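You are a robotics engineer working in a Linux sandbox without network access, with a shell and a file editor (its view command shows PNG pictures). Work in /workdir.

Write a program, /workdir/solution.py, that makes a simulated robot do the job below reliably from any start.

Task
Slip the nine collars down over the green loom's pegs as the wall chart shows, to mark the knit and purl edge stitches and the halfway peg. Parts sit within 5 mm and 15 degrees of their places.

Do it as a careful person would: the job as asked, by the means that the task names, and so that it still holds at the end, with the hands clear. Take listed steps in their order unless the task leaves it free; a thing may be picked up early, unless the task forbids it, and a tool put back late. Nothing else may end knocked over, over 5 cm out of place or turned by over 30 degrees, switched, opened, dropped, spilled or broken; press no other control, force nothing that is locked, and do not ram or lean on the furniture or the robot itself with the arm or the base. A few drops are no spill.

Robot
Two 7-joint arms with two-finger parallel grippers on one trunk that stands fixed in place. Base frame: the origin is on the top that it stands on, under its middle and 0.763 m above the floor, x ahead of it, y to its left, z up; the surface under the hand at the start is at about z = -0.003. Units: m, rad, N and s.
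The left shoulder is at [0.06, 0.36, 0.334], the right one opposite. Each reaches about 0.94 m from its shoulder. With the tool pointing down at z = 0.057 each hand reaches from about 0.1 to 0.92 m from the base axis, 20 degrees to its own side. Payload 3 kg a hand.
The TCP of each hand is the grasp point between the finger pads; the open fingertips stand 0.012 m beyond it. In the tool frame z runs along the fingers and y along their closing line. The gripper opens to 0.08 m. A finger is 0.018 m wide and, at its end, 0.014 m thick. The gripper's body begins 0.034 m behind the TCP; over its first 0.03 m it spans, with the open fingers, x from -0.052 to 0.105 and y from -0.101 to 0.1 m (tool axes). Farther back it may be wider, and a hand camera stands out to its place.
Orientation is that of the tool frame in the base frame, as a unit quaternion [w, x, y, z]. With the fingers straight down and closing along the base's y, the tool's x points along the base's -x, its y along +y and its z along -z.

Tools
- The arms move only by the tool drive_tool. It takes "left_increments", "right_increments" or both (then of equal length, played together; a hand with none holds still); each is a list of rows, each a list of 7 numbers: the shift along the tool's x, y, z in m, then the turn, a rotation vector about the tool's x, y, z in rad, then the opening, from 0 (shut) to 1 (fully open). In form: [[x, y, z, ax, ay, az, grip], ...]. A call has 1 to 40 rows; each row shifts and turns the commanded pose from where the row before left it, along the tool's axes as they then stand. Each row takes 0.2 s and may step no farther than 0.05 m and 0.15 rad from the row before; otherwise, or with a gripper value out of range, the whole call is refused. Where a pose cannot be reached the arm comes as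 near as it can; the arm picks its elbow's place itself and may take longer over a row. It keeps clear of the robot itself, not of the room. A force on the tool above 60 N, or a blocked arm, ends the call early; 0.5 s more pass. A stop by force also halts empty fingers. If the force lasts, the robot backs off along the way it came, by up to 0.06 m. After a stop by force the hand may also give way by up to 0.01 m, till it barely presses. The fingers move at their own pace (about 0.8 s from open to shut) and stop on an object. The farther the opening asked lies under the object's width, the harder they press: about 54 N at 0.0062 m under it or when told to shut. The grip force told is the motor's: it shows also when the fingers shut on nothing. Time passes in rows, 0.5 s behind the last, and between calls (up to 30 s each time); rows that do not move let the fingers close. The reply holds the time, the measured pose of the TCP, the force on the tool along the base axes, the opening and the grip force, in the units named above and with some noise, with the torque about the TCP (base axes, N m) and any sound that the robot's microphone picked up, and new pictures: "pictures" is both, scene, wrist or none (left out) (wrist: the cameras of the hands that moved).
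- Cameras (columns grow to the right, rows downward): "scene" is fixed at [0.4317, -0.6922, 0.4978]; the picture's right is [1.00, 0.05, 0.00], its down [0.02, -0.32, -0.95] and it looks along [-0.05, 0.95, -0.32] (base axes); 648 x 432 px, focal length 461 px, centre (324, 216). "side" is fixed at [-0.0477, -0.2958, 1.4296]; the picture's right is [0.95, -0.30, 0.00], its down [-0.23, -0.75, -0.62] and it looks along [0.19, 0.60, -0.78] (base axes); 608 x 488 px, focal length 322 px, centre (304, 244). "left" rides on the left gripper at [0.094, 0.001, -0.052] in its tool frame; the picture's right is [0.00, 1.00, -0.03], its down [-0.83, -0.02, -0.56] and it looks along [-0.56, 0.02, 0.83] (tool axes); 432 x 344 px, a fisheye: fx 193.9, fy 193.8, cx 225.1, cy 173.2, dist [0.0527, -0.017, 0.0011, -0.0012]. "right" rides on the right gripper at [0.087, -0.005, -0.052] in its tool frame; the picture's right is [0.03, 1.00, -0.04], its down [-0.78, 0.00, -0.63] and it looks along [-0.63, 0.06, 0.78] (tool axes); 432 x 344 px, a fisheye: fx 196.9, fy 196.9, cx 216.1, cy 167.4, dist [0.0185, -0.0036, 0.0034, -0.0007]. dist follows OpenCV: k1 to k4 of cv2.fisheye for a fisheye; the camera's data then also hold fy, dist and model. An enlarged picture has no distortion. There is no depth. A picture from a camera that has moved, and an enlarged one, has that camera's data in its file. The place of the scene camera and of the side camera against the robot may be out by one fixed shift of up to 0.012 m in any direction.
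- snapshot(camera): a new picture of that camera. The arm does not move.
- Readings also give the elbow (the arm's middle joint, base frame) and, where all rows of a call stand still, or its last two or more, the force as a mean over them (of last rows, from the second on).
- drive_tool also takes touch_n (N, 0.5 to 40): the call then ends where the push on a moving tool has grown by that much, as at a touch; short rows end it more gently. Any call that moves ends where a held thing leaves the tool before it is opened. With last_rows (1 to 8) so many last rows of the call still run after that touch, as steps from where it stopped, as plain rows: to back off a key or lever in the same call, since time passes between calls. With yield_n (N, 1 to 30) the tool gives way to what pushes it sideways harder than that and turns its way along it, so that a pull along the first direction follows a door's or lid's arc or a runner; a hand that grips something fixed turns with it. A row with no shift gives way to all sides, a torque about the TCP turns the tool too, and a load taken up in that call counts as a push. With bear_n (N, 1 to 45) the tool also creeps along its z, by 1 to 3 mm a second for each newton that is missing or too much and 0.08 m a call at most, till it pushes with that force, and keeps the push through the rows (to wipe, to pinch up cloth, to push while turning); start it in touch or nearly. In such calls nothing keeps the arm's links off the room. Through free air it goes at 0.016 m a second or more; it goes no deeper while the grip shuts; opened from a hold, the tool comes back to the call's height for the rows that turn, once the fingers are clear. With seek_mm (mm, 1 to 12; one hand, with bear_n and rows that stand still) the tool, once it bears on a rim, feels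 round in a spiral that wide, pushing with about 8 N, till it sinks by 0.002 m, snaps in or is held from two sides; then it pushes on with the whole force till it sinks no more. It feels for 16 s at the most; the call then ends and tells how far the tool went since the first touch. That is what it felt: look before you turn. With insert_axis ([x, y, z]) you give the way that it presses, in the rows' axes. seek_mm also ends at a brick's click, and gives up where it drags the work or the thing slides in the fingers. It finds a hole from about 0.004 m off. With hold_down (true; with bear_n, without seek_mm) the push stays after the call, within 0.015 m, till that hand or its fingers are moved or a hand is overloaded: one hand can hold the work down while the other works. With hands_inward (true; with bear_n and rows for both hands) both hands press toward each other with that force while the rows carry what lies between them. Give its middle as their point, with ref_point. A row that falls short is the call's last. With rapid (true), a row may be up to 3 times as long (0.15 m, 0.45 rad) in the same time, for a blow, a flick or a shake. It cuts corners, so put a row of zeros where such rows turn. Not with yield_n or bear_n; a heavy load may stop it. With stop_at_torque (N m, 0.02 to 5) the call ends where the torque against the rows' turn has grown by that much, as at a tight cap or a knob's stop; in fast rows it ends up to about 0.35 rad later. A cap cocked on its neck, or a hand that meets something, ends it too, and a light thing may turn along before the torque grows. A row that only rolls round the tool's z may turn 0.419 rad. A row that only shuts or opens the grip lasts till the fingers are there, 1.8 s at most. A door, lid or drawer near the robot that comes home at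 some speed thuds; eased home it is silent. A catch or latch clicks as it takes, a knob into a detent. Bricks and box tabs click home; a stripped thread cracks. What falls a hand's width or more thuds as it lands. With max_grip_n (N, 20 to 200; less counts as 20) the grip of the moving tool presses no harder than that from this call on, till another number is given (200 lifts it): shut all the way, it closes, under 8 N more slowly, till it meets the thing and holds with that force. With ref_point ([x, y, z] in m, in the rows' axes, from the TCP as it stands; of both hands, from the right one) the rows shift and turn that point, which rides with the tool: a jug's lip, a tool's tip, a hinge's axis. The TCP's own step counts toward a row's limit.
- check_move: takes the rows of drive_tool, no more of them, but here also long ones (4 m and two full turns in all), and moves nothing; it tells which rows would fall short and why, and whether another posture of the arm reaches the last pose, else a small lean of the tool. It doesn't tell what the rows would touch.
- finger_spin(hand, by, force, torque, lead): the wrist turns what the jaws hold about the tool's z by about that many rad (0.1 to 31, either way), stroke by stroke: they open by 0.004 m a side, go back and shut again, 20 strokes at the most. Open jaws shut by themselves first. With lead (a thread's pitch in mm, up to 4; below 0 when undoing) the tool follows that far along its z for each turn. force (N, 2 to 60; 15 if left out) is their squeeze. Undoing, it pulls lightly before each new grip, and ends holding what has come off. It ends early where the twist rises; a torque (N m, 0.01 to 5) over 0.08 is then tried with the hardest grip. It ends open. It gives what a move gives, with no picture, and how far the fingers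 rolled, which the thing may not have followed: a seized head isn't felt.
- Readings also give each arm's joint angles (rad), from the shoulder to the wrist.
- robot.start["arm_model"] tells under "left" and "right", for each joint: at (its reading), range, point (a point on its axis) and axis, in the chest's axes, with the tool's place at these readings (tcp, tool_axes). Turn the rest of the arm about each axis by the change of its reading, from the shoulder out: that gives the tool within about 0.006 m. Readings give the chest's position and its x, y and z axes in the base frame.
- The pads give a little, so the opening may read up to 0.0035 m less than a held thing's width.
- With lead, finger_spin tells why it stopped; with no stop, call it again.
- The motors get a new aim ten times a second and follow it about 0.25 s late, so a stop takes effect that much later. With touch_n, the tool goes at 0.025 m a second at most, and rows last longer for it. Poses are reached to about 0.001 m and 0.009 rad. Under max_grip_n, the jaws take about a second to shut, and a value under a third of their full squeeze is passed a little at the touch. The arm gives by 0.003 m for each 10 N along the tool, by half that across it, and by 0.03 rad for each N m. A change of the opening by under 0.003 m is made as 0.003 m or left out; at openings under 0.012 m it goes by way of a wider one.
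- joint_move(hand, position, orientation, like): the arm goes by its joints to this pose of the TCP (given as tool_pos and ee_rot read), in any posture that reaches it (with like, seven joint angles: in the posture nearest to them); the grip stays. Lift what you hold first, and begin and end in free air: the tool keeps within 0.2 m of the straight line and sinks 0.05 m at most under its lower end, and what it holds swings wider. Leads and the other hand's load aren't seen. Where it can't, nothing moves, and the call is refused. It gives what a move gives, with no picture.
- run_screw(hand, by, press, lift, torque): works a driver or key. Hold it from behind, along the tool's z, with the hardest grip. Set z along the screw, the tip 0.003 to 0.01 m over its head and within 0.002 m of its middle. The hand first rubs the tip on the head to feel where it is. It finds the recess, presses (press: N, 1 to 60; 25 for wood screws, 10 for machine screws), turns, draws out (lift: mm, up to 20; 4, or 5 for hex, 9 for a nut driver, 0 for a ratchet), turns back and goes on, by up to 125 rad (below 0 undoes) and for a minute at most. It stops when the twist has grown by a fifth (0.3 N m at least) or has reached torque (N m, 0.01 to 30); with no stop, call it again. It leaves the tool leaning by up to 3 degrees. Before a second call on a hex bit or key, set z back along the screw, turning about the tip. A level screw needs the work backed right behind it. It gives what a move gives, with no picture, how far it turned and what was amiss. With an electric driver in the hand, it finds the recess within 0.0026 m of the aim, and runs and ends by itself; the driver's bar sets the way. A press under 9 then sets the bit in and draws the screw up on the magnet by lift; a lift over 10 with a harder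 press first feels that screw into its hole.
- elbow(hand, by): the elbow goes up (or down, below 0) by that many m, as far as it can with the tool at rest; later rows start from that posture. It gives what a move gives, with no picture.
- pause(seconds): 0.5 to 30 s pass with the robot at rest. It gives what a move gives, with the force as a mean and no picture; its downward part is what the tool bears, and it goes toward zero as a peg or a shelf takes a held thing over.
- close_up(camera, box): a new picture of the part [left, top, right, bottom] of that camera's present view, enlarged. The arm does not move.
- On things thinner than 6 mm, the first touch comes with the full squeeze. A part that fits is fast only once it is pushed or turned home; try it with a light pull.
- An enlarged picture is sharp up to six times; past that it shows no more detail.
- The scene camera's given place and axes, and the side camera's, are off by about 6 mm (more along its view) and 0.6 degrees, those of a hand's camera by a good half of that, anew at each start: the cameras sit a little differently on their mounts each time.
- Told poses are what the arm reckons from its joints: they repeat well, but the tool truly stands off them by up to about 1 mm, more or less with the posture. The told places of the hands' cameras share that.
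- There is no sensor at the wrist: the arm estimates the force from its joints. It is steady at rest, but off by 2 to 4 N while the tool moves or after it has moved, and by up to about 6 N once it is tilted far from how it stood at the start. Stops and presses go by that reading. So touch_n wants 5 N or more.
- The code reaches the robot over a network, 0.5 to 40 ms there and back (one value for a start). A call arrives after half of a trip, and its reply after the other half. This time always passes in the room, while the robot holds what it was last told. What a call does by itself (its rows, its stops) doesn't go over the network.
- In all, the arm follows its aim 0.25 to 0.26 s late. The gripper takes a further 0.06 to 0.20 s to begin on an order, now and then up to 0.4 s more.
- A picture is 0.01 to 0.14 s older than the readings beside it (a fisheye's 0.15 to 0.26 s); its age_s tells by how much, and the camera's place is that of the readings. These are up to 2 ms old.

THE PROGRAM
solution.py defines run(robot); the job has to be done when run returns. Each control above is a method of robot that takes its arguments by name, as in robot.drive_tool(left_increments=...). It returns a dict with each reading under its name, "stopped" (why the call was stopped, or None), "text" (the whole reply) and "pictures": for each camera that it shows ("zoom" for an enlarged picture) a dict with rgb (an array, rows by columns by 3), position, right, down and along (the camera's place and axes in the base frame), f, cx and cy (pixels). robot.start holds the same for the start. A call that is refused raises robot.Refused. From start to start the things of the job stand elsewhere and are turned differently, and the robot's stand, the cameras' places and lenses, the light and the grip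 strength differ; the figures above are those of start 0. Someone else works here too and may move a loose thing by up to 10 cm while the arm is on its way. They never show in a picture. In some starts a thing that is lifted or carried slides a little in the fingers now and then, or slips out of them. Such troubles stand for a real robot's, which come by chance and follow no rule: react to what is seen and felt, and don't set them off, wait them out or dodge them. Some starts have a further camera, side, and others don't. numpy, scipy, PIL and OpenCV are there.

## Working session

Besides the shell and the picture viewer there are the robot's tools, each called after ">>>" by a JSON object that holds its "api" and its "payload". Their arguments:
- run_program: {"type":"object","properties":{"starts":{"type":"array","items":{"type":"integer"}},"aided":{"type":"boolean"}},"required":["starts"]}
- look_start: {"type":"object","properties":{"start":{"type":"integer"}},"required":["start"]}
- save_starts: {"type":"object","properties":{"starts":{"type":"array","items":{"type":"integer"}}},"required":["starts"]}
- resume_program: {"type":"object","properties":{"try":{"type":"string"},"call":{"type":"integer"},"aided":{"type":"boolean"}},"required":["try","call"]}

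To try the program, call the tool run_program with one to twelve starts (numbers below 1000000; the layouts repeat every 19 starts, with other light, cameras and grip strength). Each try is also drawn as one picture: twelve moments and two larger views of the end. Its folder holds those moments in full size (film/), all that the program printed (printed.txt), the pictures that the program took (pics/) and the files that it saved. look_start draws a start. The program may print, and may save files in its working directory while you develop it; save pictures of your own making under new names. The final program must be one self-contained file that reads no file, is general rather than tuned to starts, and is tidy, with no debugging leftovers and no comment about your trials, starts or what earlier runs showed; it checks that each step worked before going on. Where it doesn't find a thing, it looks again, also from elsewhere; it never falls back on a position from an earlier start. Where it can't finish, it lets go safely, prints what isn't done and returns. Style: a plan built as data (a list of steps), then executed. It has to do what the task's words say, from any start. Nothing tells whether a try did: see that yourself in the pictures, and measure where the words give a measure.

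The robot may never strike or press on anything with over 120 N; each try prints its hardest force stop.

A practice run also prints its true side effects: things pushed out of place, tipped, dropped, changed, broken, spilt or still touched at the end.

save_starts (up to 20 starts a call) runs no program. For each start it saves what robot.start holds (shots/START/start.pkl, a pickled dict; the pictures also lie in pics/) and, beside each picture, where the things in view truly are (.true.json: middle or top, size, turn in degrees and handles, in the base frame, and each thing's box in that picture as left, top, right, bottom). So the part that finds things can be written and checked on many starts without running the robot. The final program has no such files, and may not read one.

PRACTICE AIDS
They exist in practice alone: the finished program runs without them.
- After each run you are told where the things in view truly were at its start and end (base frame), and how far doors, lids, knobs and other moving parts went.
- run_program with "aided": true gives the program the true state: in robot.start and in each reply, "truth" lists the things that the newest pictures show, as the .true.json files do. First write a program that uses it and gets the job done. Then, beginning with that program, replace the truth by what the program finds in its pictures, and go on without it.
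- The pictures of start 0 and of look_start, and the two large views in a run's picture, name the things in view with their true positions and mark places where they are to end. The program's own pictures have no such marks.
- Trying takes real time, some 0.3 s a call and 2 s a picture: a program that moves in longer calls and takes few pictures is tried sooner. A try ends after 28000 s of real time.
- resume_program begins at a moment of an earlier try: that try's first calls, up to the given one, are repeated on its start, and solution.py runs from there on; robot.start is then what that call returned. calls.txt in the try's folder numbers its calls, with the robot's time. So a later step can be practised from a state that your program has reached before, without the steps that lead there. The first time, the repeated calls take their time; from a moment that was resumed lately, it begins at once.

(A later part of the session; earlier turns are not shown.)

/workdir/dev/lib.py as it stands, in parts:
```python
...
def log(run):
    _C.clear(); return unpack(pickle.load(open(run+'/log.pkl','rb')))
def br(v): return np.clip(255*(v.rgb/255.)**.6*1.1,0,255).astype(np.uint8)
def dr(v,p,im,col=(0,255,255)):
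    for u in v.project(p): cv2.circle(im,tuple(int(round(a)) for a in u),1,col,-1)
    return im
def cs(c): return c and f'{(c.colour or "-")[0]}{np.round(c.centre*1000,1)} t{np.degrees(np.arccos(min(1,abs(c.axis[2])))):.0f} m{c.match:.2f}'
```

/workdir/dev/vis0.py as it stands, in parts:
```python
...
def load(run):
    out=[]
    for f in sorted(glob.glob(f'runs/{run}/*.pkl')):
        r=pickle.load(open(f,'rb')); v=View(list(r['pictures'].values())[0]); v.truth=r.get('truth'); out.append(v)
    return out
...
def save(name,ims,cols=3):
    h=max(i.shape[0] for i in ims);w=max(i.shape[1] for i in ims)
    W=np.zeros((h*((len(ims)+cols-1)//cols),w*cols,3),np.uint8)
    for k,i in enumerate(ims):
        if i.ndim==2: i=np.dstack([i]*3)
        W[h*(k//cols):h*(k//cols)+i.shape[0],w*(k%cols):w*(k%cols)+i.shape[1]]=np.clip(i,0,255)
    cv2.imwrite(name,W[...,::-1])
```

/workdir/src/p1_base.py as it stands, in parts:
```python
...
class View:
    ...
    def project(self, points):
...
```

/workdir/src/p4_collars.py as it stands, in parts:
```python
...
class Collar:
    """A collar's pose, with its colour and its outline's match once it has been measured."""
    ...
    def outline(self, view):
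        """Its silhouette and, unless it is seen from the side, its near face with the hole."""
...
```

```bash
cd /workdir && cat src/p4_collars.py src/p5_grasp.py
```

```text
# ---------------------------------------------------------------- the collars

CIRCLE = np.arange(24) * np.pi / 12
SIDE_ON = 1.15  # from this slant on, a collar's hole no longer shows
POSES = [UP, *(heading(a) for a in np.arange(10) * np.pi / 10),
         *(unit(heading(a) + UP) for a in np.arange(10) * np.pi / 5)]


@dataclass(eq=False)
class Collar:
    """A collar's pose, with its colour and its outline's match once it has been measured."""
    centre: np.ndarray
    axis: np.ndarray
    scale: float
    colour: str = None
    match: float = 0.0

    @property
    def upright(self):
        return abs(self.axis[2]) > np.cos(0.3)

    @property
    def half_height(self):
        cos = min(abs(self.axis[2]), 1.0)
        return self.scale * (COLLAR_H / 2 * cos + COLLAR_R * np.sqrt(1 - cos ** 2))

    def facing(self, view):
        """Its axis and its radius toward the camera, the direction across, and the view's slant."""
        eye = unit(view.place - self.centre)
        axis = self.axis if self.axis @ eye > 0 else -self.axis
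        near = unit(eye - (eye @ axis) * axis)
        return axis, near, np.cross(axis, near), np.arccos(min(eye @ axis, 1.0))

    def outline(self, view):
        """Its silhouette and, unless it is seen from the side, its near face with the hole."""
        axis, near, across, slant = self.facing(view)
        radius, half = COLLAR_R * self.scale, COLLAR_H * self.scale / 2 * axis
        front = np.linspace(-1.35, 1.35, 14)
        parts = [arc(self.centre + half, radius, -near, across, front),
                 arc(self.centre - half, radius, near, across, front)]
        along = np.linspace(-0.8, 0.8, 9 if slant > 0.6 else 3)[:, None] * half
        parts += [(self.centre + side * radius * across + along, np.tile(axis, (len(along), 1)))
                  for side in (-1, 1)]
        if slant < SIDE_ON:
            parts += [arc(self.centre + half, radius, near, across, front[1::2]),
                      arc(self.centre + half, MOUTH_R * self.scale, near, across, CIRCLE)]
        return joined(parts)

    def surface(self, view):
        """Points on its near face, or on its side where that shows more."""
        axis, near, across, slant = self.facing(view)
        half = COLLAR_H * self.scale / 2 * axis
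        if slant < 0.8:
            return arc(self.centre + half, 0.84 * COLLAR_R * self.scale, near, across, CIRCLE)[0]
        return joined([arc(self.centre + part * half, COLLAR_R * self.scale, near, across,
                           np.linspace(-0.7, 0.7, 8)) for part in (-0.6, 0, 0.6)])[0]

    def tint(self, views):
        """The colour of its surface in these views, if it is that of a collar."""
        tones = np.concatenate([view.tones(self.surface(view)) for view in views])
        red, blue = tones[:, 0] - tones[:, 1], tones[:, 2] - tones[:, 1]
        shares = {"purple": (blue > 0.25) & (blue > red) & (red > 0),
                  "orange": (red > 0.35) & (red - blue > 0.7),
                  "white": (abs(red) < 0.22) & (-0.4 < blue) & (blue < 0.18)}
        return next((name for name, share in shares.items() if share.mean() > 0.5), None)

    def support(self, view):
        """How well its outline lies on edges; its weakest side, or its hole, counts half."""
        pixels, _, doubled = view.trace(self.outline(view))
        hits = (view.read(view.directions, pixels) * doubled).sum(-1)
        bearings = unit(pixels - view.project(self.centre))
        sides = np.exp(6 * bearings @ bearings.T)
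        weakest = (sides @ hits / sides.sum(1)).min()
        if self.facing(view)[3] < SIDE_ON:
            weakest = min(weakest, hits[-len(CIRCLE):].mean())
        return (hits.mean() + weakest) / 2

    def refined(self, views):
        """The collar laid on the nearest edges; its height changes only if several views tell it."""
        _, near, across, _ = self.facing(views[0])

        def collar(x):
            return Collar(self.centre + x[:3], unit(self.axis + x[3] * near + x[4] * across),
                          self.scale)

        rise, searches = (MM, (6, 4, 2)) if len(views) > 1 else (0.1 * MM, (4, 3, 2))
        found = collar(fit_outline(views, lambda view, x: collar(x).outline(view), np.zeros(5),
                                   [MM, MM, rise, 0.1, 0.1], searches))
        return replace(found, colour=found.tint(views),
                       match=float(np.mean([found.support(view) for view in views])))


def likeliest(views, guesses):
    """The collar that fits the views best, from one rough guess for each of POSES."""
    others = sorted(guesses[1:], key=lambda guess: -guess.match)[:2]
    upright, *others = (guess.refined(views) for guess in [guesses[0], *others])
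    other = max(others, key=lambda collar: collar.match)
    return other if other.match > upright.match + 0.1 else upright


def find_collars(view, centre, scale):
    """The collars that a view from above shows on the level around centre."""
    shifts, peaks, found = lattice([20 * MM, 20 * MM, 0], 0.4 * MM)[:, :, 0], [], []
    for middle in centre + lattice([0.08, 0.08, 0], 0.04).reshape(-1, 3):
        match = np.max([view.match(Collar(middle, axis, scale).outline(view), shifts)
                        for axis in POSES], 0) * view.shows(middle + shifts, 12)
        best = (match > 0.45) & (match == ndimage.maximum_filter(match, 15))
        peaks += zip(match[best], middle + shifts[best])
    for _, place in sorted(peaks, key=lambda peak: -peak[0])[:40]:
        if all(norm(place - other.centre) > 7 * MM for other in found):
            collar = measure_collar([view], place, [2.5 * MM, 2.5 * MM, 0], scale)
            if collar:
                found.append(collar)
    return found


def measure_collar(views, place, reach, scale):
    """The collar that the views show within reach of the place, or None."""
    guesses = []
    for axis in POSES:
        shift, match = best_shift(views, Collar(place, axis, scale).outline, reach, 0.5 * MM)
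        guesses.append(Collar(place + shift, axis, scale, match=match))
    collar = likeliest(views, guesses)
    return collar if collar.colour and collar.match > 0.33 else None


def colour_on(views, seat, scale):
    """The colour of the collar that is down at this seat on a peg, or None."""
    shift, _ = best_shift(views, Collar(seat + MM * UP, UP, scale).outline,
                          [1.6 * MM, 1.6 * MM, 3.2 * MM], 0.4 * MM)
    collar = Collar(seat + MM * UP + shift, UP, scale).refined(views)
    off = collar.centre - seat
    return collar.colour if collar.match > 0.3 and norm(off[:2]) < 3 * MM and off[2] < 6 * MM else None


def measure_hold(view, held, gap):
    """How far a collar held upright has shifted and leans in the fingers, and the match."""
    centre, closing, found = view.tcp + view.tool @ held.centre, view.tool[:, 1], []
    flattening = 1 - min((gap + 0.5 * MM) / (2 * COLLAR_R * held.scale), 1)
    for lean in np.linspace(-0.6, 0.6, 17):
        axis = view.tool @ [np.sin(lean), 0, np.cos(lean)]
        points, tangents = Collar(centre, axis, held.scale).outline(view)
        aside = (points - centre) @ closing
        points -= flattening * aside[:, None] * closing
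        free = abs(aside) < 0.85 * COLLAR_R * held.scale
        shift, match = drift(view, (points[free], tangents[free]), [0.6 * MM, 5 * MM])
        found.append((shift, lean, match))
    return max(found, key=lambda fit: fit[2])


# ---------------------------------------------------------------- room for the fingers

@dataclass
class Grasp:
    """A pose of the upright tool around a collar of this width."""
    tcp: np.ndarray
    yaw: float
    width: float
    merit: float


def posts(tops, radius):
    """Obstacles as upright posts: rows of x, y, the top's z and the radius."""
    return np.c_[np.reshape(tops, (-1, 3)), np.full(len(tops), radius)]


def clearance(obstacles, tcp, yaw, width):
    """The least room between the obstacles and the fingers as they close on a width."""
    x, y, z = ((obstacles[:, :3] - tcp) @ tool_axes(yaw)).T
    inner = (width - SQUEEZE) / 2
    outer = (width + PLAY) / 2 + FINGER_THICK + 0.5 * np.maximum(-z - 5 * MM, 0)
    beyond = np.stack([abs(x) - FINGER_HALF_WIDTH, np.maximum(inner - abs(y), abs(y) - outer)], -1)
    distance = norm(np.maximum(beyond, 0)) + np.minimum(beyond.max(-1), 0)
    return np.min(distance - obstacles[:, 3], initial=4 * MM)


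def plan_grasp(arm, collar, obstacles, offsets, wanted_yaw, avoided_yaws=()):
    """The roomiest grasp with the collar at one of these offsets along the tool's x, or None.

    Earlier offsets are preferred. A collar that is not upright is gripped across its axis or,
    failing that, by its faces.
    """
    foot = collar.centre[2] - collar.half_height
    z = max(foot + TIP_LIFT, collar.centre[2] - 2.5 * MM) + TIP_Z
    distance = norm(obstacles[:, :2] - collar.centre[:2])
    obstacles = obstacles[(3.5 * MM < distance) & (distance < 0.05) & (obstacles[:, 2] > foot + 4 * MM)]
    ways = [(yaw, 2 * COLLAR_R, 0.0) for yaw in arm.yaws(collar.centre, 93)]
    if not collar.upright:
        along = np.arctan2(collar.axis[1], collar.axis[0])
        turns = [(along + i * np.pi / 2, *((COLLAR_H, 4.5 * MM) if i % 2 else (2 * COLLAR_R, 0.0)))
                 for i in range(-6, 7, 1 if abs(collar.axis[2]) < 0.3 else 2)]
        ways = [way for way in turns if ways[0][0] <= way[0] <= ways[-1][0]]
    grasps = []
    for yaw, width, cost in ways:
        cost += 0.15 * MM * abs(yaw - wanted_yaw)
        cost += 2 * MM * sum(abs(np.sin(yaw - avoided)) < 0.25 for avoided in avoided_yaws)
        for offset in offsets:
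            tcp = at_height(collar.centre + offset * heading(yaw), z)
            if arm.allows(tcp, yaw):
                room = clearance(obstacles, tcp, yaw, width * collar.scale)
                grasps.append(Grasp(tcp, yaw, width * collar.scale,
                                    room - cost - 0.4 * abs(offset - offsets[0])))
    return max(grasps, key=lambda grasp: grasp.merit, default=None)
```

```bash
cd /workdir && cat src/p6_job.py dev/wrap.py
```

```text
# ---------------------------------------------------------------- the job

OVERVIEWS = np.array([(0.39, 0.1, 0.28), (0.36, 0.0, 0.33), (0.43, 0.17, 0.33)])
PARKING = np.array([0.36, 0.63, 0.45])
SWINGS = (0.0, 0.6, -0.6, 1.1, -1.1)
TRIES, ROUNDS, PATIENCE = 4, 3, 40


def end_of(peg):
    return HALF if abs(peg - HALF) < HALF / 2 else 0


def pegs_at(end):
    return [peg for peg in CHART if end_of(peg) == end]


class Job:
    """What is known of the table, and the actions on it."""

    def __init__(self, robot):
        self.arms = [Arm(robot, name) for name in ("left", "right")]
        self.arm, self.setback_kinds = None, (Failed, robot.Refused)
        self.loom = self.stand = self.ground = None
        self.surveyed = False
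        self.fresh_end = None  # the loom's end (place 0 or HALF) that this arm measured last
        self.marks = {}        # peg of the chart -> colour of the collar seen down on it
        self.loose = []        # collars seen elsewhere
        self.stations = []     # places not yet searched for collars
        self.suspects = []     # places where a collar may just have been left
        self.misses = []       # place and yaw of grasps that did not work
        self.held = None       # the collar between the fingers, in the tool frame
        self.setbacks = 0

    @property
    def swing(self):
        """After each setback, things are looked at from another side."""
        return SWINGS[self.setbacks % len(SWINGS)]

    @property
    def overview(self):
        return OVERVIEWS[self.setbacks % len(OVERVIEWS)], 0.0, 0.5

    @property
    def travel_z(self):
        """The TCP's height at which a held collar clears the pegs."""
        return self.loom.centre[2] + 26 * MM if self.loom else 0.06

    def is_marked(self, peg):
        return self.marks.get(peg) == COLOURS[CHART[peg]]

    def seated(self, pegs):
        return [Collar(self.loom.seat(peg), UP, self.loom.scale, self.marks[peg]) for peg in pegs]

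    def obstacles(self, collar):
        """All that may be in the fingers' way, but for this collar."""
        heads, scale = self.loom.heads, self.loom.scale
        rail = np.r_[heads, (heads + np.roll(heads, 1, 0)) / 2] + (RAIL_Z - HEAD_Z) * scale * UP
        parts = [posts(heads[1:] + HEAD_R * UP, HEAD_R * scale), posts(rail, 8 * MM * scale)]
        if self.stand:
            parts += [posts(self.stand.pins, PIN_R * scale), posts(self.stand.top, 0.0)]
        parts += [posts([other.centre + 12 * MM * UP], (1 if other.upright else 1.2) * COLLAR_R * scale)
                  for other in [*self.loose, *self.seated(self.marks)] if other is not collar]
        return np.concatenate(parts)

    # ------------------------------------------------------------ choosing an arm

    def park(self, arm):
        if arm is self.arm:
            arm.travel(*self.overview)
        arm.travel(PARKING * [1, arm.side, 1], 0.8 * arm.side)

    def arm_for(self, point, *later):
        """The arm that best reaches the point and, if it can, the later ones too."""
        return min(self.arms, key=lambda arm: (
            arm.strain(point) > 0.04,
            sum(map(arm.strain, [point, *later])) + 0.02 * (arm is not self.arm)))

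    def use(self, arm):
        """Work with this arm from now on, with the other out of the way."""
        if arm is not self.arm:
            self.park(next(other for other in self.arms if other is not arm))
            self.arm, self.fresh_end = arm, None
            arm.travel(*self.overview)
        if not arm.calibrated:
            arm.travel(*self.overview)
            arm.calibrate()

    # ------------------------------------------------------------ looking

    def survey(self):
        """Find the loom, the stand and the collars on and around the stand."""
        self.use(self.arm or min(self.arms, key=lambda arm: norm(arm.tcp - OVERVIEWS[0])))
        self.arm.travel(*self.overview)
        view = self.arm.snapshot()
        rough = find_loom(view, self.loom.table_z if self.loom else 0.0)
        if not rough:
            raise Failed("the loom is not in sight")
        self.use(self.arm_for(rough.heads[HALF], rough.heads[0]))
        self.measure_loom(rough)
        self.ground = Ground(view, self.loom.table_z)
        self.stand = find_stand(view, self.loom.table_z, self.loom.scale)
        if not self.stand and self.setbacks < len(OVERVIEWS):
            raise Failed("the stand is not in sight")
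        base = self.stand or self.loom
        middle = at_height(base.centre, self.loom.table_z + 10 * MM)
        grid = lattice([0.3, 0.3, 0], 0.15).reshape(-1, 3) + [0.075, 0, 0]
        self.stations = [place for place in middle + grid[norm(grid).argsort()] @ turn([0, 0, -base.yaw])
                         if 0 < place[0] < 0.56 and abs(place[1]) < 0.45]
        self.loose = []
        views = [self.search(self.stations.pop(0)) for _ in range(2)]
        self.stand = self.stand and self.stand.refined(views)
        for place in self.suspects:
            self.search(at_height(place, middle[2]))
        self.suspects, self.surveyed = [], True

    def view_end(self, loom, end, reach, swing):
        """Views of one end of the loom, and the peg heads measured in them."""
        places = [(end + i) % COUNT for i in range(-6, 6)]
        views = self.arm.look_twice(loom.heads[places].mean(0) - 12 * MM * UP, 0.06, swing)
        heads = measure_pegs(views, loom, places, reach)
        if len(heads) < 8:
            raise Failed("the loom's pegs are not where they were expected")
        return views, heads

    def measure_loom(self, rough):
        """Measure both ends of the loom and tell them apart by the missing peg at the arrow."""
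        heads = {}
        for end in (HALF, 0):
            heads |= self.view_end(rough, end, [8 * MM, 8 * MM, 16 * MM], self.swing)[1]
        if (0 in heads) == (HALF in heads):
            raise Failed("it is unclear which end of the loom bears the arrow")
        self.loom, self.fresh_end = rough.fitted(heads, rescale=True), None
        if 0 in heads:
            self.loom.yaw += np.pi

    def inspect(self, end, expected=()):
        """Measure one end of the loom and note its collars; the expected pegs must show marked."""
        unseen = set(expected)
        for swing in SWINGS[:3]:
            views, heads = self.view_end(self.loom, end, [6 * MM, 6 * MM, 3 * MM], self.swing + swing)
            if 0 in heads:
                raise Failed("the loom is not where it was")
            self.loom, self.fresh_end = self.loom.fitted(heads, rescale=False), end
            for peg in pegs_at(end):
                colour = colour_on(views, self.loom.seat(peg), self.loom.scale)
                if colour:
                    self.marks[peg] = colour
                if colour and self.is_marked(peg):
                    unseen.discard(peg)
            if not unseen:
                return
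        for peg in filter(self.is_marked, unseen):
            del self.marks[peg]
        raise Failed(f"the right collar does not show on pegs {sorted(unseen)}")

    def search(self, place):
        """Add the collars around a place to the loose ones; returns the view."""
        view = self.arm.look_down(place, self.swing)
        for collar in find_collars(view, place, self.loom.scale):
            known = [*self.loose, *self.seated(filter(self.is_marked, CHART))]
            twins = [other for other in known if other.colour == collar.colour
                     and norm((other.centre - collar.centre)[:2]) < 8 * MM]
            if not twins:
                self.loose.append(collar)
            elif twins[0] in self.loose and twins[0].match < collar.match:
                self.loose[self.loose.index(twins[0])] = collar
        return view

    def look_closely(self, guess):
        """Replace a loose collar by what two close views show of it; returns that, or None."""
        views = self.arm.look_twice(guess.centre, 0.036, self.swing)
        collar = measure_collar(views, guess.centre, [7 * MM, 7 * MM, 11 * MM], guess.scale)
        self.loose = [other for other in self.loose if other is not guess] + [collar] * bool(collar)
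        return collar

    def choose(self, colour, peg):
        """Find and measure a loose collar of this colour, with the arm for it in use."""
        head = self.loom.heads[peg]

        def rank(collar):
            arm = self.arm_for(collar.centre, head)
            grasp = self.grasp_for(arm, collar)
            merit = grasp.merit if grasp else -1.0
            in_the_way = bool(self.loom.around(collar.centre, 15 * MM))
            return merit > -MM, collar.match > 0.45, in_the_way, arm is self.arm, collar.upright, merit

        passed = []
        while True:
            choices = [c for c in self.loose if c.colour == colour and c not in passed]
            if choices:
                guess = max(choices, key=rank)
                self.use(self.arm_for(guess.centre, head))
                collar = self.look_closely(guess)
                if collar and collar.colour == colour and self.grasp_for(self.arm, collar):
                    return collar
                passed.append(collar)
            elif self.stations:
                place = self.stations.pop(0)
                if self.arm.strain(place) > 0.1:
                    self.use(self.arm_for(place))
                self.search(place)
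            else:
                raise Failed(f"no loose {colour} collar is in sight and in reach")

    def hold_in(self, view):
        """Where the held collar's lower mouth is in the tool frame; fails unless it is upright."""
        shift, lean, match = measure_hold(view, self.held, self.arm.gap)
        if match < 0.3:
            raise Failed("the collar does not show between the fingers")
        if norm(shift) > 1.6 * MM or abs(lean) > 0.25:
            raise Failed("the collar has moved between the fingers")
        return self.held.centre + shift @ view.tool + COLLAR_H * self.held.scale / 2 * unit(
            np.array([lean, 0, 1]))

    # ------------------------------------------------------------ handling

    def grasp_for(self, arm, collar):
        offsets = MM * np.array([0, -2.5, 2.5, -4.5, 4.5] if collar.upright else [-2.5, 0, -4.5, 4.5])
        avoided = [yaw for place, yaw in self.misses if norm((place - collar.centre)[:2]) < 6 * MM]
        return plan_grasp(arm, collar, self.obstacles(collar), offsets, arm.bearing(collar.centre), avoided)

    def pick(self, collar):
        """Grip a collar lightly and lift it clear."""
        arm, grasp = self.arm, self.grasp_for(self.arm, collar)
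        if not grasp:
            raise Failed("the collar is out of reach")
        self.misses.append((collar.centre, grasp.yaw))
        arm.opening = grasp.width + PLAY
        arm.travel(at_height(grasp.tcp, self.travel_z), grasp.yaw)
        if arm.lower(grasp.tcp) > 3 * MM:
            raise Failed("the fingers met something beside the collar")
        arm.grip(grasp.width - SQUEEZE)
        self.held = replace(collar, centre=(collar.centre - arm.tcp) @ arm.axes * [1, 0, 1],
                            axis=collar.axis @ arm.axes)
        self.loose = [other for other in self.loose if other is not collar]
        arm.rise(self.travel_z)
        if collar.upright:
            self.hold_in(arm.look(arm.tcp + arm.axes @ self.held.centre, 0.03))
        self.misses.pop()

    def release(self):
        self.arm.grip(self.arm.opening + SQUEEZE + PLAY)
        self.held = None
        self.arm.rise(self.travel_z)

    def slip_on(self, peg):
        """Carry the held collar to a peg, slip it well down over the head and let go."""
        arm, loom = self.arm, self.loom
        head = loom.heads[peg]
        grasp = plan_grasp(arm, Collar(head - 10 * MM * UP, UP, loom.scale),
                           posts(loom.heads[1:], HEAD_R * loom.scale), self.held.centre[:1], arm.yaw)
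        if not grasp:
            raise Failed(f"peg {peg} is out of reach")
        arm.travel(at_height(grasp.tcp, self.travel_z), grasp.yaw)
        view = arm.look(head + 4 * MM * UP, 0.036)
        mouth = self.hold_in(view)
        in_view = [i for i in loom.around(head, 0.036)
                   if i and (loom.heads[i] - head) @ heading(grasp.yaw) < 5 * MM]
        shift, match = drift(view, joined([peg_outline(view, loom.heads[i], loom.scale)
                                           for i in in_view]), [3 * MM, 3 * MM])
        if match < 0.3 or norm(shift) > 2.5 * MM:
            raise Failed("the loom is not where it was")
        head += shift + drift(view, peg_outline(view, head + shift, loom.scale), [0.6 * MM] * 2)[0]
        if arm.lower(head - 14 * MM * UP - view.tool @ mouth) > 11 * MM:
            raise Failed(f"the collar does not go over peg {peg}")
        self.release()

    def free_spot(self, tilt):
        """A pose in which the held collar is just over bare table, with room for the hand."""
        arm, ground, options = self.arm, self.ground, []
        spots = at_height(arm.aim, self.loom.table_z) + lattice([0.3, 0.3, 0], 0.015).reshape(-1, 3)
        things = KDTree(self.obstacles(None)[:, :2])

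        def room(points):
            return np.minimum(ground.read(ground.room, points), things.query(points[:, :2])[0] - 6 * MM)

        for yaw in arm.bearing(arm.aim) + np.linspace(-1.5, 1.5, 11):
            merit = np.minimum(room(spots), 0.04) - 0.05 * norm(spots - arm.aim)
            if tilt:
                merit += np.minimum(room(spots + 0.078 * heading(yaw)), 0.03)
            options += zip(merit - MM * abs(yaw - arm.yaw), spots, [yaw] * len(spots))
        for _, spot, yaw in sorted(options, key=lambda option: -option[0])[:2000]:
            axes, ahead = tool_axes(yaw, tilt), heading(yaw)
            if abs(yaw - arm.bearing(spot)) > 1.5 or spot[0] > self.loom.centre[0] or not all(
                    arm.allows(spot + length * np.sin(tilt) * ahead, yaw) for length in (0, 0.1, 0.22)):
                continue
            if not tilt and any(other.strain(spot) for other in self.arms):
                continue
            low_points = np.array([(-FINGER_HALF_WIDTH, 0, TIP_Z), (-0.054, 0, -0.039)]) @ axes[2]
            collar = replace(self.held, centre=axes @ self.held.centre, axis=axes @ self.held.axis)
            z = spot[2] + MM - min(collar.centre[2] - collar.half_height, *low_points)
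            if tilt and self.loom.around(spot + 0.06 * ahead, 0.12):
                z = max(z, self.loom.centre[2] + 6 * MM - axes[2] @ (-0.018, 0, -0.037))
            tcp = at_height(spot - collar.centre, z)
            if not tilt or arm.can_take(tcp, yaw, tilt):
                return tcp, yaw
        raise Failed("there is no free spot on the table")

    def set_down(self, tilt=0.0):
        """Put the held collar on a free spot of the table."""
        tcp, yaw = self.free_spot(tilt)
        self.arm.travel(at_height(tcp, self.travel_z), yaw, tilt)
        self.arm.lower(tcp)
        self.release()

    def lay_ready(self):
        """Put the held collar down, on its face if it can be turned, and find it there again."""
        lying = abs(self.held.axis @ tool_axes(0, RIGHTING_TILT)[2]) > abs(self.held.axis[2]) + 0.2
        self.set_down(RIGHTING_TILT if lying else 0.0)
        self.search(at_height(self.arm.tcp, self.loom.table_z + 5 * MM))

    # ------------------------------------------------------------ the steps of the plan

    def mark(self, peg, colour):
        """Get a collar of this colour down on the peg."""
        for _ in range(5):
            if self.is_marked(peg):
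                return
            if peg in self.marks:
                self.pick(*self.seated([peg]))
                del self.marks[peg]
                self.lay_ready()
            collar = self.choose(colour, peg)
            if not collar.upright or self.arm.strain(self.loom.heads[peg]) > 0.04:
                self.pick(collar)
                self.lay_ready()
                continue
            if self.fresh_end != end_of(peg):
                self.inspect(end_of(peg))
            if peg not in self.marks:
                self.pick(collar)
                self.slip_on(peg)
                self.inspect(end_of(peg), [peg])
        if not self.is_marked(peg):
            raise Failed(f"no {colour} collar came to stand upright within reach")

    def get_clear(self):
        """Lift the hand, and put down what it may still hold."""
        if self.arm:
            self.arm.rise(self.travel_z)
            self.suspects = self.suspects[-2:] + [self.arm.tcp]
        if self.held:
            self.set_down()
            self.suspects.append(self.arm.tcp)

    def attempt(self, step):
        """Carry out a step, after a setback with a fresh look at everything; True if it worked."""
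        for _ in range(TRIES):
            try:
                if not self.surveyed:
                    self.get_clear()
                    self.survey()
                step.action(self, *step.arguments)
                return True
            except self.setback_kinds as reason:
                print(f"Setback ({step.text}): {reason}")
                self.setbacks, self.surveyed = self.setbacks + 1, False
        return False

    def withdraw(self):
        """End with empty hands, well above the table."""
        for _ in range(TRIES):
            try:
                self.get_clear()
                if self.arm:
                    self.arm.travel(OVERVIEWS[0], 0.0, 0.5)
                return
            except self.setback_kinds as reason:
                print(f"Setback (withdrawing): {reason}")


@dataclass
class Step:
    text: str
    action: callable
    arguments: tuple


PLAN = [
    *(Step(f"{kind} collar on peg {peg}", Job.mark, (peg, COLOURS[kind]))
      for peg, kind in CHART.items()),
    Step("check of the halfway peg", Job.inspect, (HALF, pegs_at(HALF))),
    Step("check of the edge pegs", Job.inspect, (0, pegs_at(0))),
]


def run(robot):
    job = Job(robot)
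    for _ in range(ROUNDS):
        undone = [step for step in PLAN if job.setbacks > PATIENCE or not job.attempt(step)]
        if not undone and all(map(job.is_marked, CHART)):
            break
    job.withdraw()
    missing = [f"{kind} collar on peg {peg}" for peg, kind in CHART.items() if not job.is_marked(peg)]
    print("Not done: " + "; ".join(missing) if missing else "All nine collars are down on their pegs.")


import pickle as _pk
_LOG=[]; _V={}
def _pack(a):
    if isinstance(a,View):
        if id(a) not in _V:
            p={k:v for k,v in a.picture.items() if k!='rgb'}
            _V[id(a)]=(a,('VIEW',cv2.imencode('.png',a.rgb)[1],p,a.place,a.axes,a.tcp,a.tool))
        return _V[id(a)][1]
    if isinstance(a,(Collar,Placing,Grasp)): return ('OBJ',type(a).__name__,dict(vars(a)))
    if isinstance(a,(list,tuple)): return [_pack(x) for x in a]
    if isinstance(a,(Arm,Job)): return getattr(a,'name','job')
    if isinstance(a,np.ndarray): return a.copy()
    return a
def _hook(owner,name,extra=None):
    f=owner[name] if isinstance(owner,dict) else getattr(owner,name)
    def g(*a,**k):
        if name=='measure_collar' and len(a[0])==1: return f(*a,**k)
        if name=='drift' and a[2][1]==5*MM: return f(*a,**k)
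        e=[name,_pack(a),'FAILED',None]; _LOG.append(e)
        try: r=f(*a,**k)
        except Failed as x: e[2]='FAILED '+str(x); raise
        e[2]=_pack(r); e[3]=extra and extra(*a); return r
    if isinstance(owner,dict): owner[name]=g
    else: setattr(owner,name,g)
for _n in 'find_loom find_stand measure_pegs find_collars measure_collar colour_on measure_hold drift'.split(): _hook(globals(),_n)
_st=lambda a,*_:(a.gap,a.reading[a.name+'_gripper_force'],a.reading['time_s'],a.tcp,a.yaw,a.tilt,a.reading.get(a.name+'_joint angles'))
for _n in 'lower grip'.split(): _hook(Arm,_n,_st)
for _n in 'pick slip_on set_down survey park grasp_for'.split(): _hook(Job,_n)
_fo=Arm.follow
def _f(self,w,*a,**k):
    r=_fo(self,w,*a,**k)
    if r: _LOG.append(['stop',[self.name,w[-1],self.tcp,self.reading['text']],r,None])
    return r
Arm.follow=_f
PATIENCE=7
_run=run
def run(robot):
    try: _run(robot)
    finally: _pk.dump(_LOG,open('log.pkl','wb'))
```

```bash
cd /workdir && cat dev/lib.py dev/show.py dev/hv.py; ls runs | tail -20; ls dev; ls runs/015_start4 runs/015_start4/pics | head -40; nproc
```

```text
import glob,pickle,sys,time
for _f in sorted(glob.glob('/workdir/src/p*.py')): exec(compile(open(_f).read(),_f,'exec'))
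from vis0 import save
np.set_printoptions(precision=2,suppress=True,linewidth=170)
def datas():
    out={}
    for f in sorted(glob.glob('/workdir/runs/*/data.pkl')): out[int(f.split('start')[1].split('/')[0])]=f
    for s in sorted(out): yield s,pickle.load(open(out[s],'rb'))
def views(D,k): return [View(*a) for a in D[k]]
def draw(v,pts,im=None,col=(255,0,0)):
    im=v.rgb.copy() if im is None else im
    for u in np.rint(v.project(pts)).astype(int):
        if 0<=u[0]<im.shape[1] and 0<=u[1]<im.shape[0]: im[u[1],u[0]]=col
    return im
_C={}
def unpack(a):
    if isinstance(a,tuple) and a and isinstance(a[0],str) and a[0]=='VIEW':
        if id(a) not in _C: _C[id(a)]=(a,View(dict(a[2],rgb=cv2.imdecode(a[1],1)),*a[3:]))
        return _C[id(a)][1]
    if isinstance(a,tuple) and a and isinstance(a[0],str) and a[0]=='OBJ': return globals()[a[1]](**a[2])
    if isinstance(a,list): return [unpack(x) for x in a]
    return a
def log(run):
    _C.clear(); return unpack(pickle.load(open(run+'/log.pkl','rb')))
def br(v): return np.clip(255*(v.rgb/255.)**.6*1.1,0,255).astype(np.uint8)
def dr(v,p,im,col=(0,255,255)):
    for u in v.project(p): cv2.circle(im,tuple(int(round(a)) for a in u),1,col,-1)
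    return im
def cs(c): return c and f'{(c.colour or "-")[0]}{np.round(c.centre*1000,1)} t{np.degrees(np.arccos(min(1,abs(c.axis[2])))):.0f} m{c.match:.2f}'
from lib import *
L=log(sys.argv[1]); lo,hi=(int(sys.argv[2]),int(sys.argv[3])) if len(sys.argv)>2 else (0,9999)
for i,(n,a,r,x) in enumerate(L):
    if not lo<=i<=hi: continue
    if isinstance(r,str) and r.startswith('FAILED'): print(i,n,r[:110]); continue
    if n=='measure_pegs': print(i,'pegs missing',[p for p in a[2] if p not in r],np.mean([r[p]-a[1].heads[p] for p in r],0)*1000 if r else '',''.join((e[2] or '-')[0] for e in L[i+1:i+9] if e[0]=='colour_on'))
    elif n=='find_collars': print(i,'found',' '.join(f'{c.colour[0]}{c.match:.2f}{"" if c.upright else "L"}' for c in r))
    elif n=='measure_collar': print(i,'close',cs(r),r and (r.centre-a[1])*1000)
    elif n=='measure_hold': print(i,'  hold',r[0]@a[0].tool*1000,round(r[1],2),round(r[2],2))
    elif n=='drift': print(i,'  drift',r[0]@a[0].tool*1000,round(r[1],2))
    elif n=='lower': print(i,'  lower',(x[3]-a[1])*1000,x[:3],round(x[4],2),round(x[5],2))
    elif n=='grip':
        if a[1]<.0135: print(i,'  grip',round(a[1]*1000,1),x[:2])
    elif n=='pick': print(i,'pick merit',round(L[i+1][2].merit*1000,1))
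    elif n in('slip_on','set_down','park','survey'): print(i,n,a[1:])
    elif n=='stop': print(i,'STOP',a[0],a[1][0],a[1][1:],a[2],r[:90],[l[:200] for l in a[3].split('\n') if 'short' in l or (a[0]+'_joint angles') in l])
from lib import *
ims=[]
for run in sys.argv[1:]:
  for i,(n,a,r,x) in enumerate(log(run)):
    if n=='measure_hold':
        v,h,gap=a; r=measure_hold(*a); c=Collar(v.tcp+v.tool@h.centre+r[0],v.tool@[np.sin(r[1]),0,np.cos(r[1])],h.scale)
        if r[2]>.55 and norm(r[0])<MM and abs(r[1])<.2: continue
        im=dr(v,c.outline(v)[0][::2],br(v)); u=v.project(v.tcp+v.tool@h.centre); im=cv2.resize(cv2.getRectSubPix(im,(150,150),tuple(map(float,u))),(220,220))
        cv2.putText(im,f'{run[-3:]} {i} {norm(r[0])*1000:.1f} {r[1]:.2f} m{r[2]:.2f}',(0,12),0,.45,(255,255,0)); ims.append(im)
save('v/a.png',ims[:24],6)
007_start8
007_start9
008_start1
008_start10
008_start12
008_start13
008_start14
008_start2
008_start3
008_start4
008_start5
008_start6
009_start2
010_start2
011_start2
012_start2
013_start9
014_start9
015_start4
015_start9
D.pkl
LO.pkl
M.npy
P.npy
R.pkl
T.pkl
base0.py
c1.py
c2.py
c3.py
c4.py
c5.py
c6.py
c7.py
c8.py
c9.py
he.npy
hv.py
lib.py
m1.py
m2.py
m3.py
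m4.py
m5.py
mont.py
phys1.py
phys2.py
phys3.py
pk.npy
sh.py
show.py
t1.py
t2.py
t3.py
t4.py
t5.py
t6.py
vis0.py
wrap.py
x.npy
runs/015_start4:
calls.txt
film
film.png
log.pkl
pics
printed.txt
solution.py

runs/015_start4/pics:
000_left.json
000_left.png
000_right.json
000_right.png
000_scene.json
000_scene.png
000_side.json
000_side.png
006_zoom.json
006_zoom.png
007_zoom.json
007_zoom.png
010_left.json
010_left.png
014_zoom.json
014_zoom.png
017_zoom.json
017_zoom.png
021_zoom.json
021_zoom.png
024_zoom.json
024_zoom.png
028_zoom.json
028_zoom.png
032_zoom.json
032_zoom.png
036_zoom.json
036_zoom.png
039_zoom.json
039_zoom.png
2
```

View /workdir/start0/pics/000_scene.png

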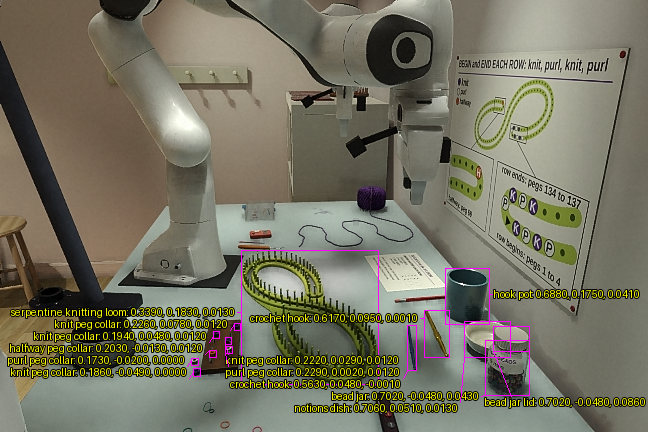

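```bash
cd /workdir && python3 dev/show.py runs/015_start4; cat runs/015_start4/printed.txt; python3 - <<'E'
import json
for t in json.load(open('shots/4/pics/000_side.true.json')) if __import__('os').path.exists('shots/4/pics/000_side.true.json') else []:
    print(t)
E
ls shots/4/pics
```

```text
0 survey []
1 park ['right']
3 pegs missing [] [ 2.11  3.18 -5.18] 
4 pegs missing [137, 0] [-0.67 -1.94 -4.34] 
6 found w0.94 w0.95 p0.56 p0.70 w0.90 w0.34L
7 found w0.96 w0.96 p0.75L p0.84 p0.89 p0.59 o0.90 w0.44
12 close p[141.6 -29.7  -1.8] t4 m0.71 [-0.87  1.83 -6.12]
14 pegs missing [0] [ 0.11 -0.35 -0.22] --------
23 pick FAILED the collar does not show between the fingers
25   lower [ 0.5  -0.01  0.33] (0.016, 0.0, 62.2) -3.01 0.0
26   grip 11.0 (0.0116, 0.5)
27   hold [-0.92  0.19 -0.59] 0.22 0.26
28 set_down []
29   lower [ 0.45 -0.05  0.01] (0.0104, 0.0, 70.4) -2.87 0.0
31 survey []
33 pegs missing [] [1.98 3.46 0.46] 
34 pegs missing [0] [1.15 1.33 0.07] 
36 found w0.94 w0.92 p0.72L w0.94 p0.71 p0.63
37 found p0.79L w0.95 w0.95 p0.86 p0.87 p0.64 o0.93 w0.59
38 found w0.95 w0.88 w0.96 w0.79 o0.79 p0.61 p0.74L p0.70 p0.60
39 found w0.85L w0.94 w0.94 p0.66
44 close p[141.2 -29.4  -2.5] t4 m0.71 [-1.41  2.27 -6.38]
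46 pegs missing [0] [-0.04  0.01 -0.2 ] --------
55 pick merit 0.8
57   lower [ 0.42  0.35 -0.54] (0.0164, 0.0, 145.8) -3.02 0.0
58   grip 11.0 (0.0112, 2.8)
59   hold [-0.48  0.35 -0.31] 0.15 0.93
60 slip_on [1]
61   hold [-0.4   0.34 -0.25] 0.15 0.98
62   drift [-0.77 -0.13 -0.5 ] 0.77
63   drift [0.51 0.05 0.33] 0.93
64   lower [0.57 0.19 2.27] (0.0116, 2.9, 157.6) -4.03 -0.0
65 STOP left [0.26 0.03 0.03] (np.float64(-4.033936916837366), 0.0) [0.26 0.03 0.03] stopped in row 2 (left hand): the held thing left the tool; the commanded pose is now the  ['left_joint angles: [-0.117, 0.6, 0.899, 2.592, -1.281, 0.482, -2.1]']
67 pegs missing [0] [1.74 1.25 0.1 ] p-------
82 close None None
88 close w[163.2 -62.5  10.8] t3 m0.77 [ 2.   -2.26  6.89]
90 pick merit 3.1
92   lower [ 0.1   0.48 -0.72] (0.0164, 0.1, 192.4) -3.18 0.0
93   grip 11.0 (0.011, 1.9)
94   hold [-0.34  0.03 -0.22] 0.15 0.87
95 slip_on [2]
96   hold [-0.26 -0.18 -0.17] 0.15 0.9
97   drift [-0.11 -0.39 -0.07] 0.59
98   drift [ 0.14 -0.41  0.09] 0.78
99   lower [-0.17  0.42 -0.09] (0.0116, 4.0, 203.9) -1.75 0.0
101 pegs missing [0] [-0.5   0.08 -0.55] pw------
113 close p[ 132.6 -112.1   -0.5] t89 m0.79 [-1.2  -0.21 -4.42]
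115 pick merit 3.7
117   lower [0.12 0.24 0.39] (0.0164, 0.1, 229.9) -3.54 0.0
118   grip 11.0 (0.011, 2.1)
119 set_down [0.84]
120   lower [-0.19 -0.28 -0.19] (0.011, 2.4, 242.6) -0.81 0.84
122 found o0.90 p0.84 w0.45L
126 close p[ 198.3 -177.2   -1.4] t3 m0.67 [ 0.25 -0.07 -0.38]
128 pick merit 3.9
130   lower [ 0.03  0.83 -0.02] (0.016, 0.0, 263.7) -2.02 0.0
131   grip 11.0 (0.011, 2.0)
132   hold [ 0.57 -0.25  0.37] 0.15 0.8
133 slip_on [3]
134   hold [ 0.42 -0.04  0.27] 0.15 0.88
135   drift [-0.01 -0.2  -0.01] 0.59
136   drift [ 0.16 -0.22  0.1 ] 0.81
137   lower [0.42 0.26 0.24] (0.012, 5.8, 274.2) -1.67 0.0
139 pegs missing [0] [-0.12 -0.16  0.29] pwp-----
153 close None None
158 close w[170.9 -29.7  11.2] t3 m0.91 [-0.94  0.13  7.31]
160 pick merit -0.8
162   lower [-0.17 -0.3  -0.85] (0.016, 0.1, 301.4) -1.24 0.0
163   grip 11.0 (0.012, 14.6)
164   hold [0.17 0.08 0.11] 0.15 0.9
165 slip_on [4]
166   hold [ 0.34 -0.03  0.22] 0.15 0.81
167   drift [ 0.66 -0.26  0.42] 0.7
168   drift [-0.11 -0.39 -0.07] 0.75
169   lower [-0.6  -0.24 -0.25] (0.012, 13.8, 310.7) -1.14 0.0
171 pegs missing [0] [-0.47 -0.49 -0.1 ] pwpw----
182 close p[218.7 -53.7  10.9] t2 m0.70 [-2.34  0.86  6.94]
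184 pick merit 3.9
186   lower [-0.32 -0.24 -0.17] (0.016, 0.0, 329.2) -1.1 0.0
187   grip 11.0 (0.011, 1.5)
188   hold [ 0.16 -0.22  0.1 ] 0.15 0.97
189 slip_on [134]
190   hold [0. 0. 0.] 0.15 0.97
191   drift [ 0.66 -0.26  0.42] 0.75
192   drift [-0.08  0.01 -0.05] 0.95
193   lower [-0.3   0.18  2.62] (0.0116, 4.1, 338.5) -1.1 -0.0
194 STOP left [0.29 0.   0.03] (np.float64(-1.0983545294699502), 0.0) [0.29 0.   0.03] stopped in row 2 (left hand): the held thing left the tool; the commanded pose is now the  ['left_joint angles: [0.375, 0.431, 0.473, 2.555, -0.787, 0.272, 0.482]']
196 pegs missing [0] [-0.76 -0.33  0.07] pwpwp---
208 close w[196.8  37.6  11. ] t3 m0.81 [-0.35  0.4   7.08]
210 pick FAILED the collar has moved between the fingers
212   lower [ 0.02 -0.05  0.19] (0.0164, 0.0, 357.2) -1.27 0.0
213   grip 11.0 (0.011, 2.3)
214   hold [ 1.35 -0.03  0.87] 0.15 0.9
215 set_down FAILED there is no free spot on the table
216 set_down FAILED there is no free spot on the table
217 set_down FAILED there is no free spot on the table
218 set_down FAILED there is no free spot on the table
219 set_down FAILED there is no free spot on the table
220 set_down FAILED there is no free spot on the table
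221 set_down FAILED there is no free spot on the table
222 set_down FAILED there is no free spot on the table
223 set_down FAILED there is no free spot on the table
224 set_down FAILED there is no free spot on the table
225 set_down FAILED there is no free spot on the table
Setback (knit collar on peg 1): the collar does not show between the fingers
Setback (purl collar on peg 135): the collar has moved between the fingers
Setback (purl collar on peg 135): there is no free spot on the table
Setback (purl collar on peg 135): there is no free spot on the table
Setback (purl collar on peg 135): there is no free spot on the table
Setback (knit collar on peg 136): there is no free spot on the table
Setback (knit collar on peg 136): there is no free spot on the table
Setback (knit collar on peg 136): there is no free spot on the table
Setback (knit collar on peg 136): there is no free spot on the table
Setback (withdrawing): there is no free spot on the table
Setback (withdrawing): there is no free spot on the table
Setback (withdrawing): there is no free spot on the table
Setback (withdrawing): there is no free spot on the table
Not done: purl collar on peg 135; knit collar on peg 136; purl collar on peg 137; halfway collar on peg 69
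time_s
things
000_left.json
000_left.png
000_left.true.json
000_right.json
000_right.png
000_right.true.json
000_scene.json
000_scene.png
000_scene.true.json
000_side.json
000_side.png
000_side.true.json
```

```bash
cd /workdir && cat > dev/v1.py <<'E'
from lib import *
L=log(sys.argv[1]); ims=[]
for i in map(int,sys.argv[2:]):
    n,a,r,x=L[i]
    if n=='find_collars':
        v=a[0]; im=br(v)
        for c in r:
            dr(v,c.outline(v)[0][::2],im); u=v.project(c.centre); cv2.putText(im,f'{c.colour[0]}{c.match:.2f}',(int(u[0])+14,int(u[1])),0,.45,(255,255,0))
            print(i,cs(c))
        ims.append(im)
    elif n=='measure_collar':
        print(i,a[1]*1000,cs(r))
        for v in a[0]:
            im=br(v); dr(v,a[1][None],im,(255,0,0))
            if r: dr(v,r.outline(v)[0][::2],im)
            ims.append(im)
    elif n=='measure_hold':
        v,h,gap=a; c=Collar(v.tcp+v.tool@h.centre+r[0],v.tool@[np.sin(r[1]),0,np.cos(r[1])],h.scale)
        ims.append(dr(v,c.outline(v)[0][::2],br(v)))
    elif n=='drift':
        v=a[0]; ims.append(dr(v,a[1][0]+r[0],br(v)))
    elif n=='measure_pegs':
        for v in a[0]:
            ims.append(dr(v,np.array(list(r.values())),br(v)))
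print([i.shape for i in ims])
save('v/a.png',[cv2.resize(i,(640,640)) for i in ims],2)
E
python3 dev/v1.py runs/015_start4 36 37 38 39; python3 - <<'E'
import json
for t in json.load(open('/workdir/shots/4/pics/000_side.true.json'))['things']:
    if 'collar' in t['name']: print(t)
E
```

```text
36 w[166.9   1.4   3.9] t3 m0.94
36 w[170.1 -33.8   3.9] t11 m0.92
36 p[142.5 -27.9   3.9] t17 m0.72
36 w[197.1  37.2   3.9] t6 m0.94
36 p[203.5 -12.9   3.9] t11 m0.71
36 p[219.2 -57.1   3.9] t4 m0.63
37 p[ 133.8 -111.9    3.9] t85 m0.79
37 w[169.5 -25.7   3.9] t14 m0.95
37 w[161.2 -60.2   3.9] t9 m0.95
37 p[142.6 -31.7   3.9] t5 m0.86
37 p[202.7  -6.3   3.9] t2 m0.87
37 p[218.8 -52.7   3.9] t11 m0.64
37 o[210.7 -86.1   3.9] t0 m0.93
37 w[ 184.8 -185.8    3.9] t5 m0.59
38 w[171.8 -29.8   3.9] t1 m0.95
38 w[163.9 -64.1   3.9] t4 m0.88
38 w[168.9   5.2   3.9] t6 m0.96
38 w[198.9  40.5   3.9] t4 m0.79
38 o[213.1 -89.4   3.9] t10 m0.79
38 p[204.   -9.3   3.9] t5 m0.61
38 p[ 132.7 -110.5    3.9] t87 m0.74
38 p[221.1 -54.5   3.9] t6 m0.70
38 p[141.3 -30.2   3.9] t1 m0.60
39 w[166.1 -65.3   3.9] t88 m0.85
39 w[174.5 -31.    3.9] t13 m0.94
39 w[171.2   4.    3.9] t13 m0.94
39 p[139.  -29.    3.9] t13 m0.66
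[(432, 432, 3), (432, 432, 3), (432, 432, 3), (432, 432, 3)]
```

View /workdir/v/a.png

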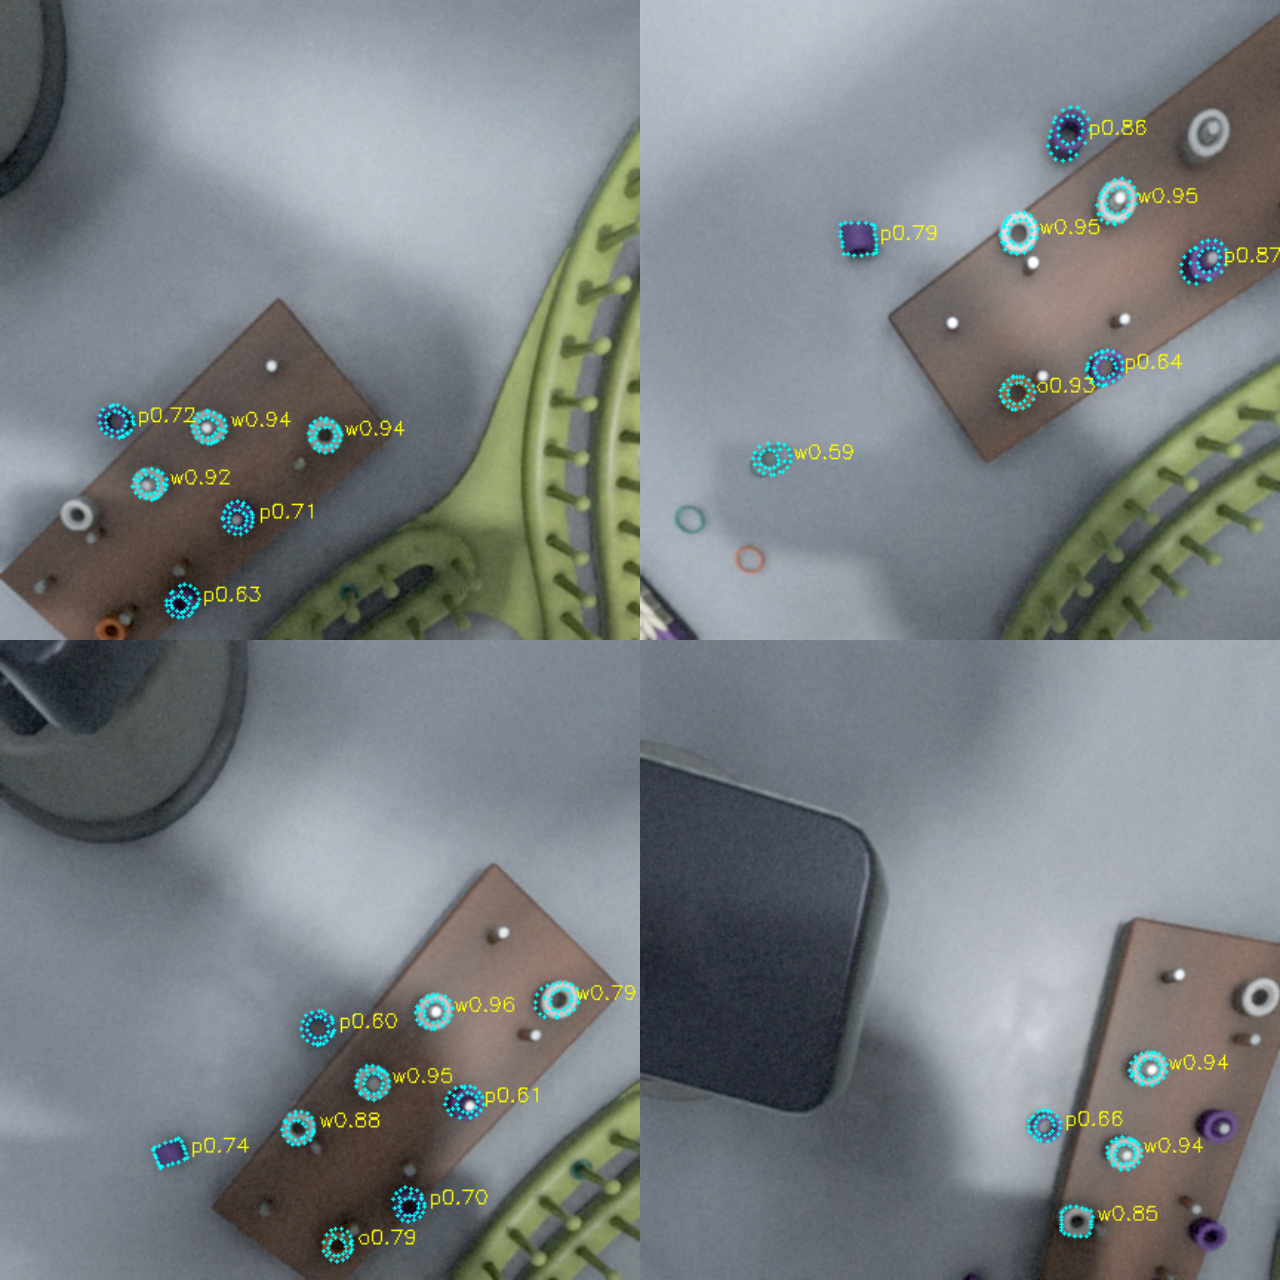

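```bash
cd /workdir && python3 - <<'E'
import json,glob
seen={}
for f in glob.glob('/workdir/shots/4/pics/*.true.json'):
  for t in json.load(open(f))['things']:
    if 'collar' in t['name']: print(f[-20:],t)
E
```

```text
(no output)
```

```bash
cd /workdir && sed -i 's/(640,640)) for i in ims\],2)/(420,420)) for i in ims],3)/' dev/v1.py && python3 dev/v1.py runs/015_start4 27 59 214 82 153 188 190; sed -n 40,60p runs/015_start4/calls.txt | cut -c1-200
```

```text
82 [ 184.81 -185.83    3.93] None
153 [ 184.73 -193.73   -1.  ] None
[(432, 432, 3), (432, 432, 3), (432, 432, 3), (432, 432, 3), (432, 432, 3), (432, 432, 3), (432, 432, 3), (432, 432, 3), (432, 432, 3)]
40 58.5 s drive_tool
41 61.1 s drive_tool
42 62.2 s pause
43 63.3 s drive_tool
44 64.6 s drive_tool
45 65.7 s pause
46 65.8 s close_up
47 66.8 s drive_tool
48 69.2 s drive_tool
49 70.4 s pause
50 71.7 s drive_tool
51 73.0 s drive_tool
52 80.1 s drive_tool
53 81.2 s pause
54 81.2 s snapshot
55 85.5 s drive_tool
56 86.6 s pause
57 86.6 s close_up
58 87.6 s drive_tool
59 88.7 s pause
60 88.7 s close_up
```

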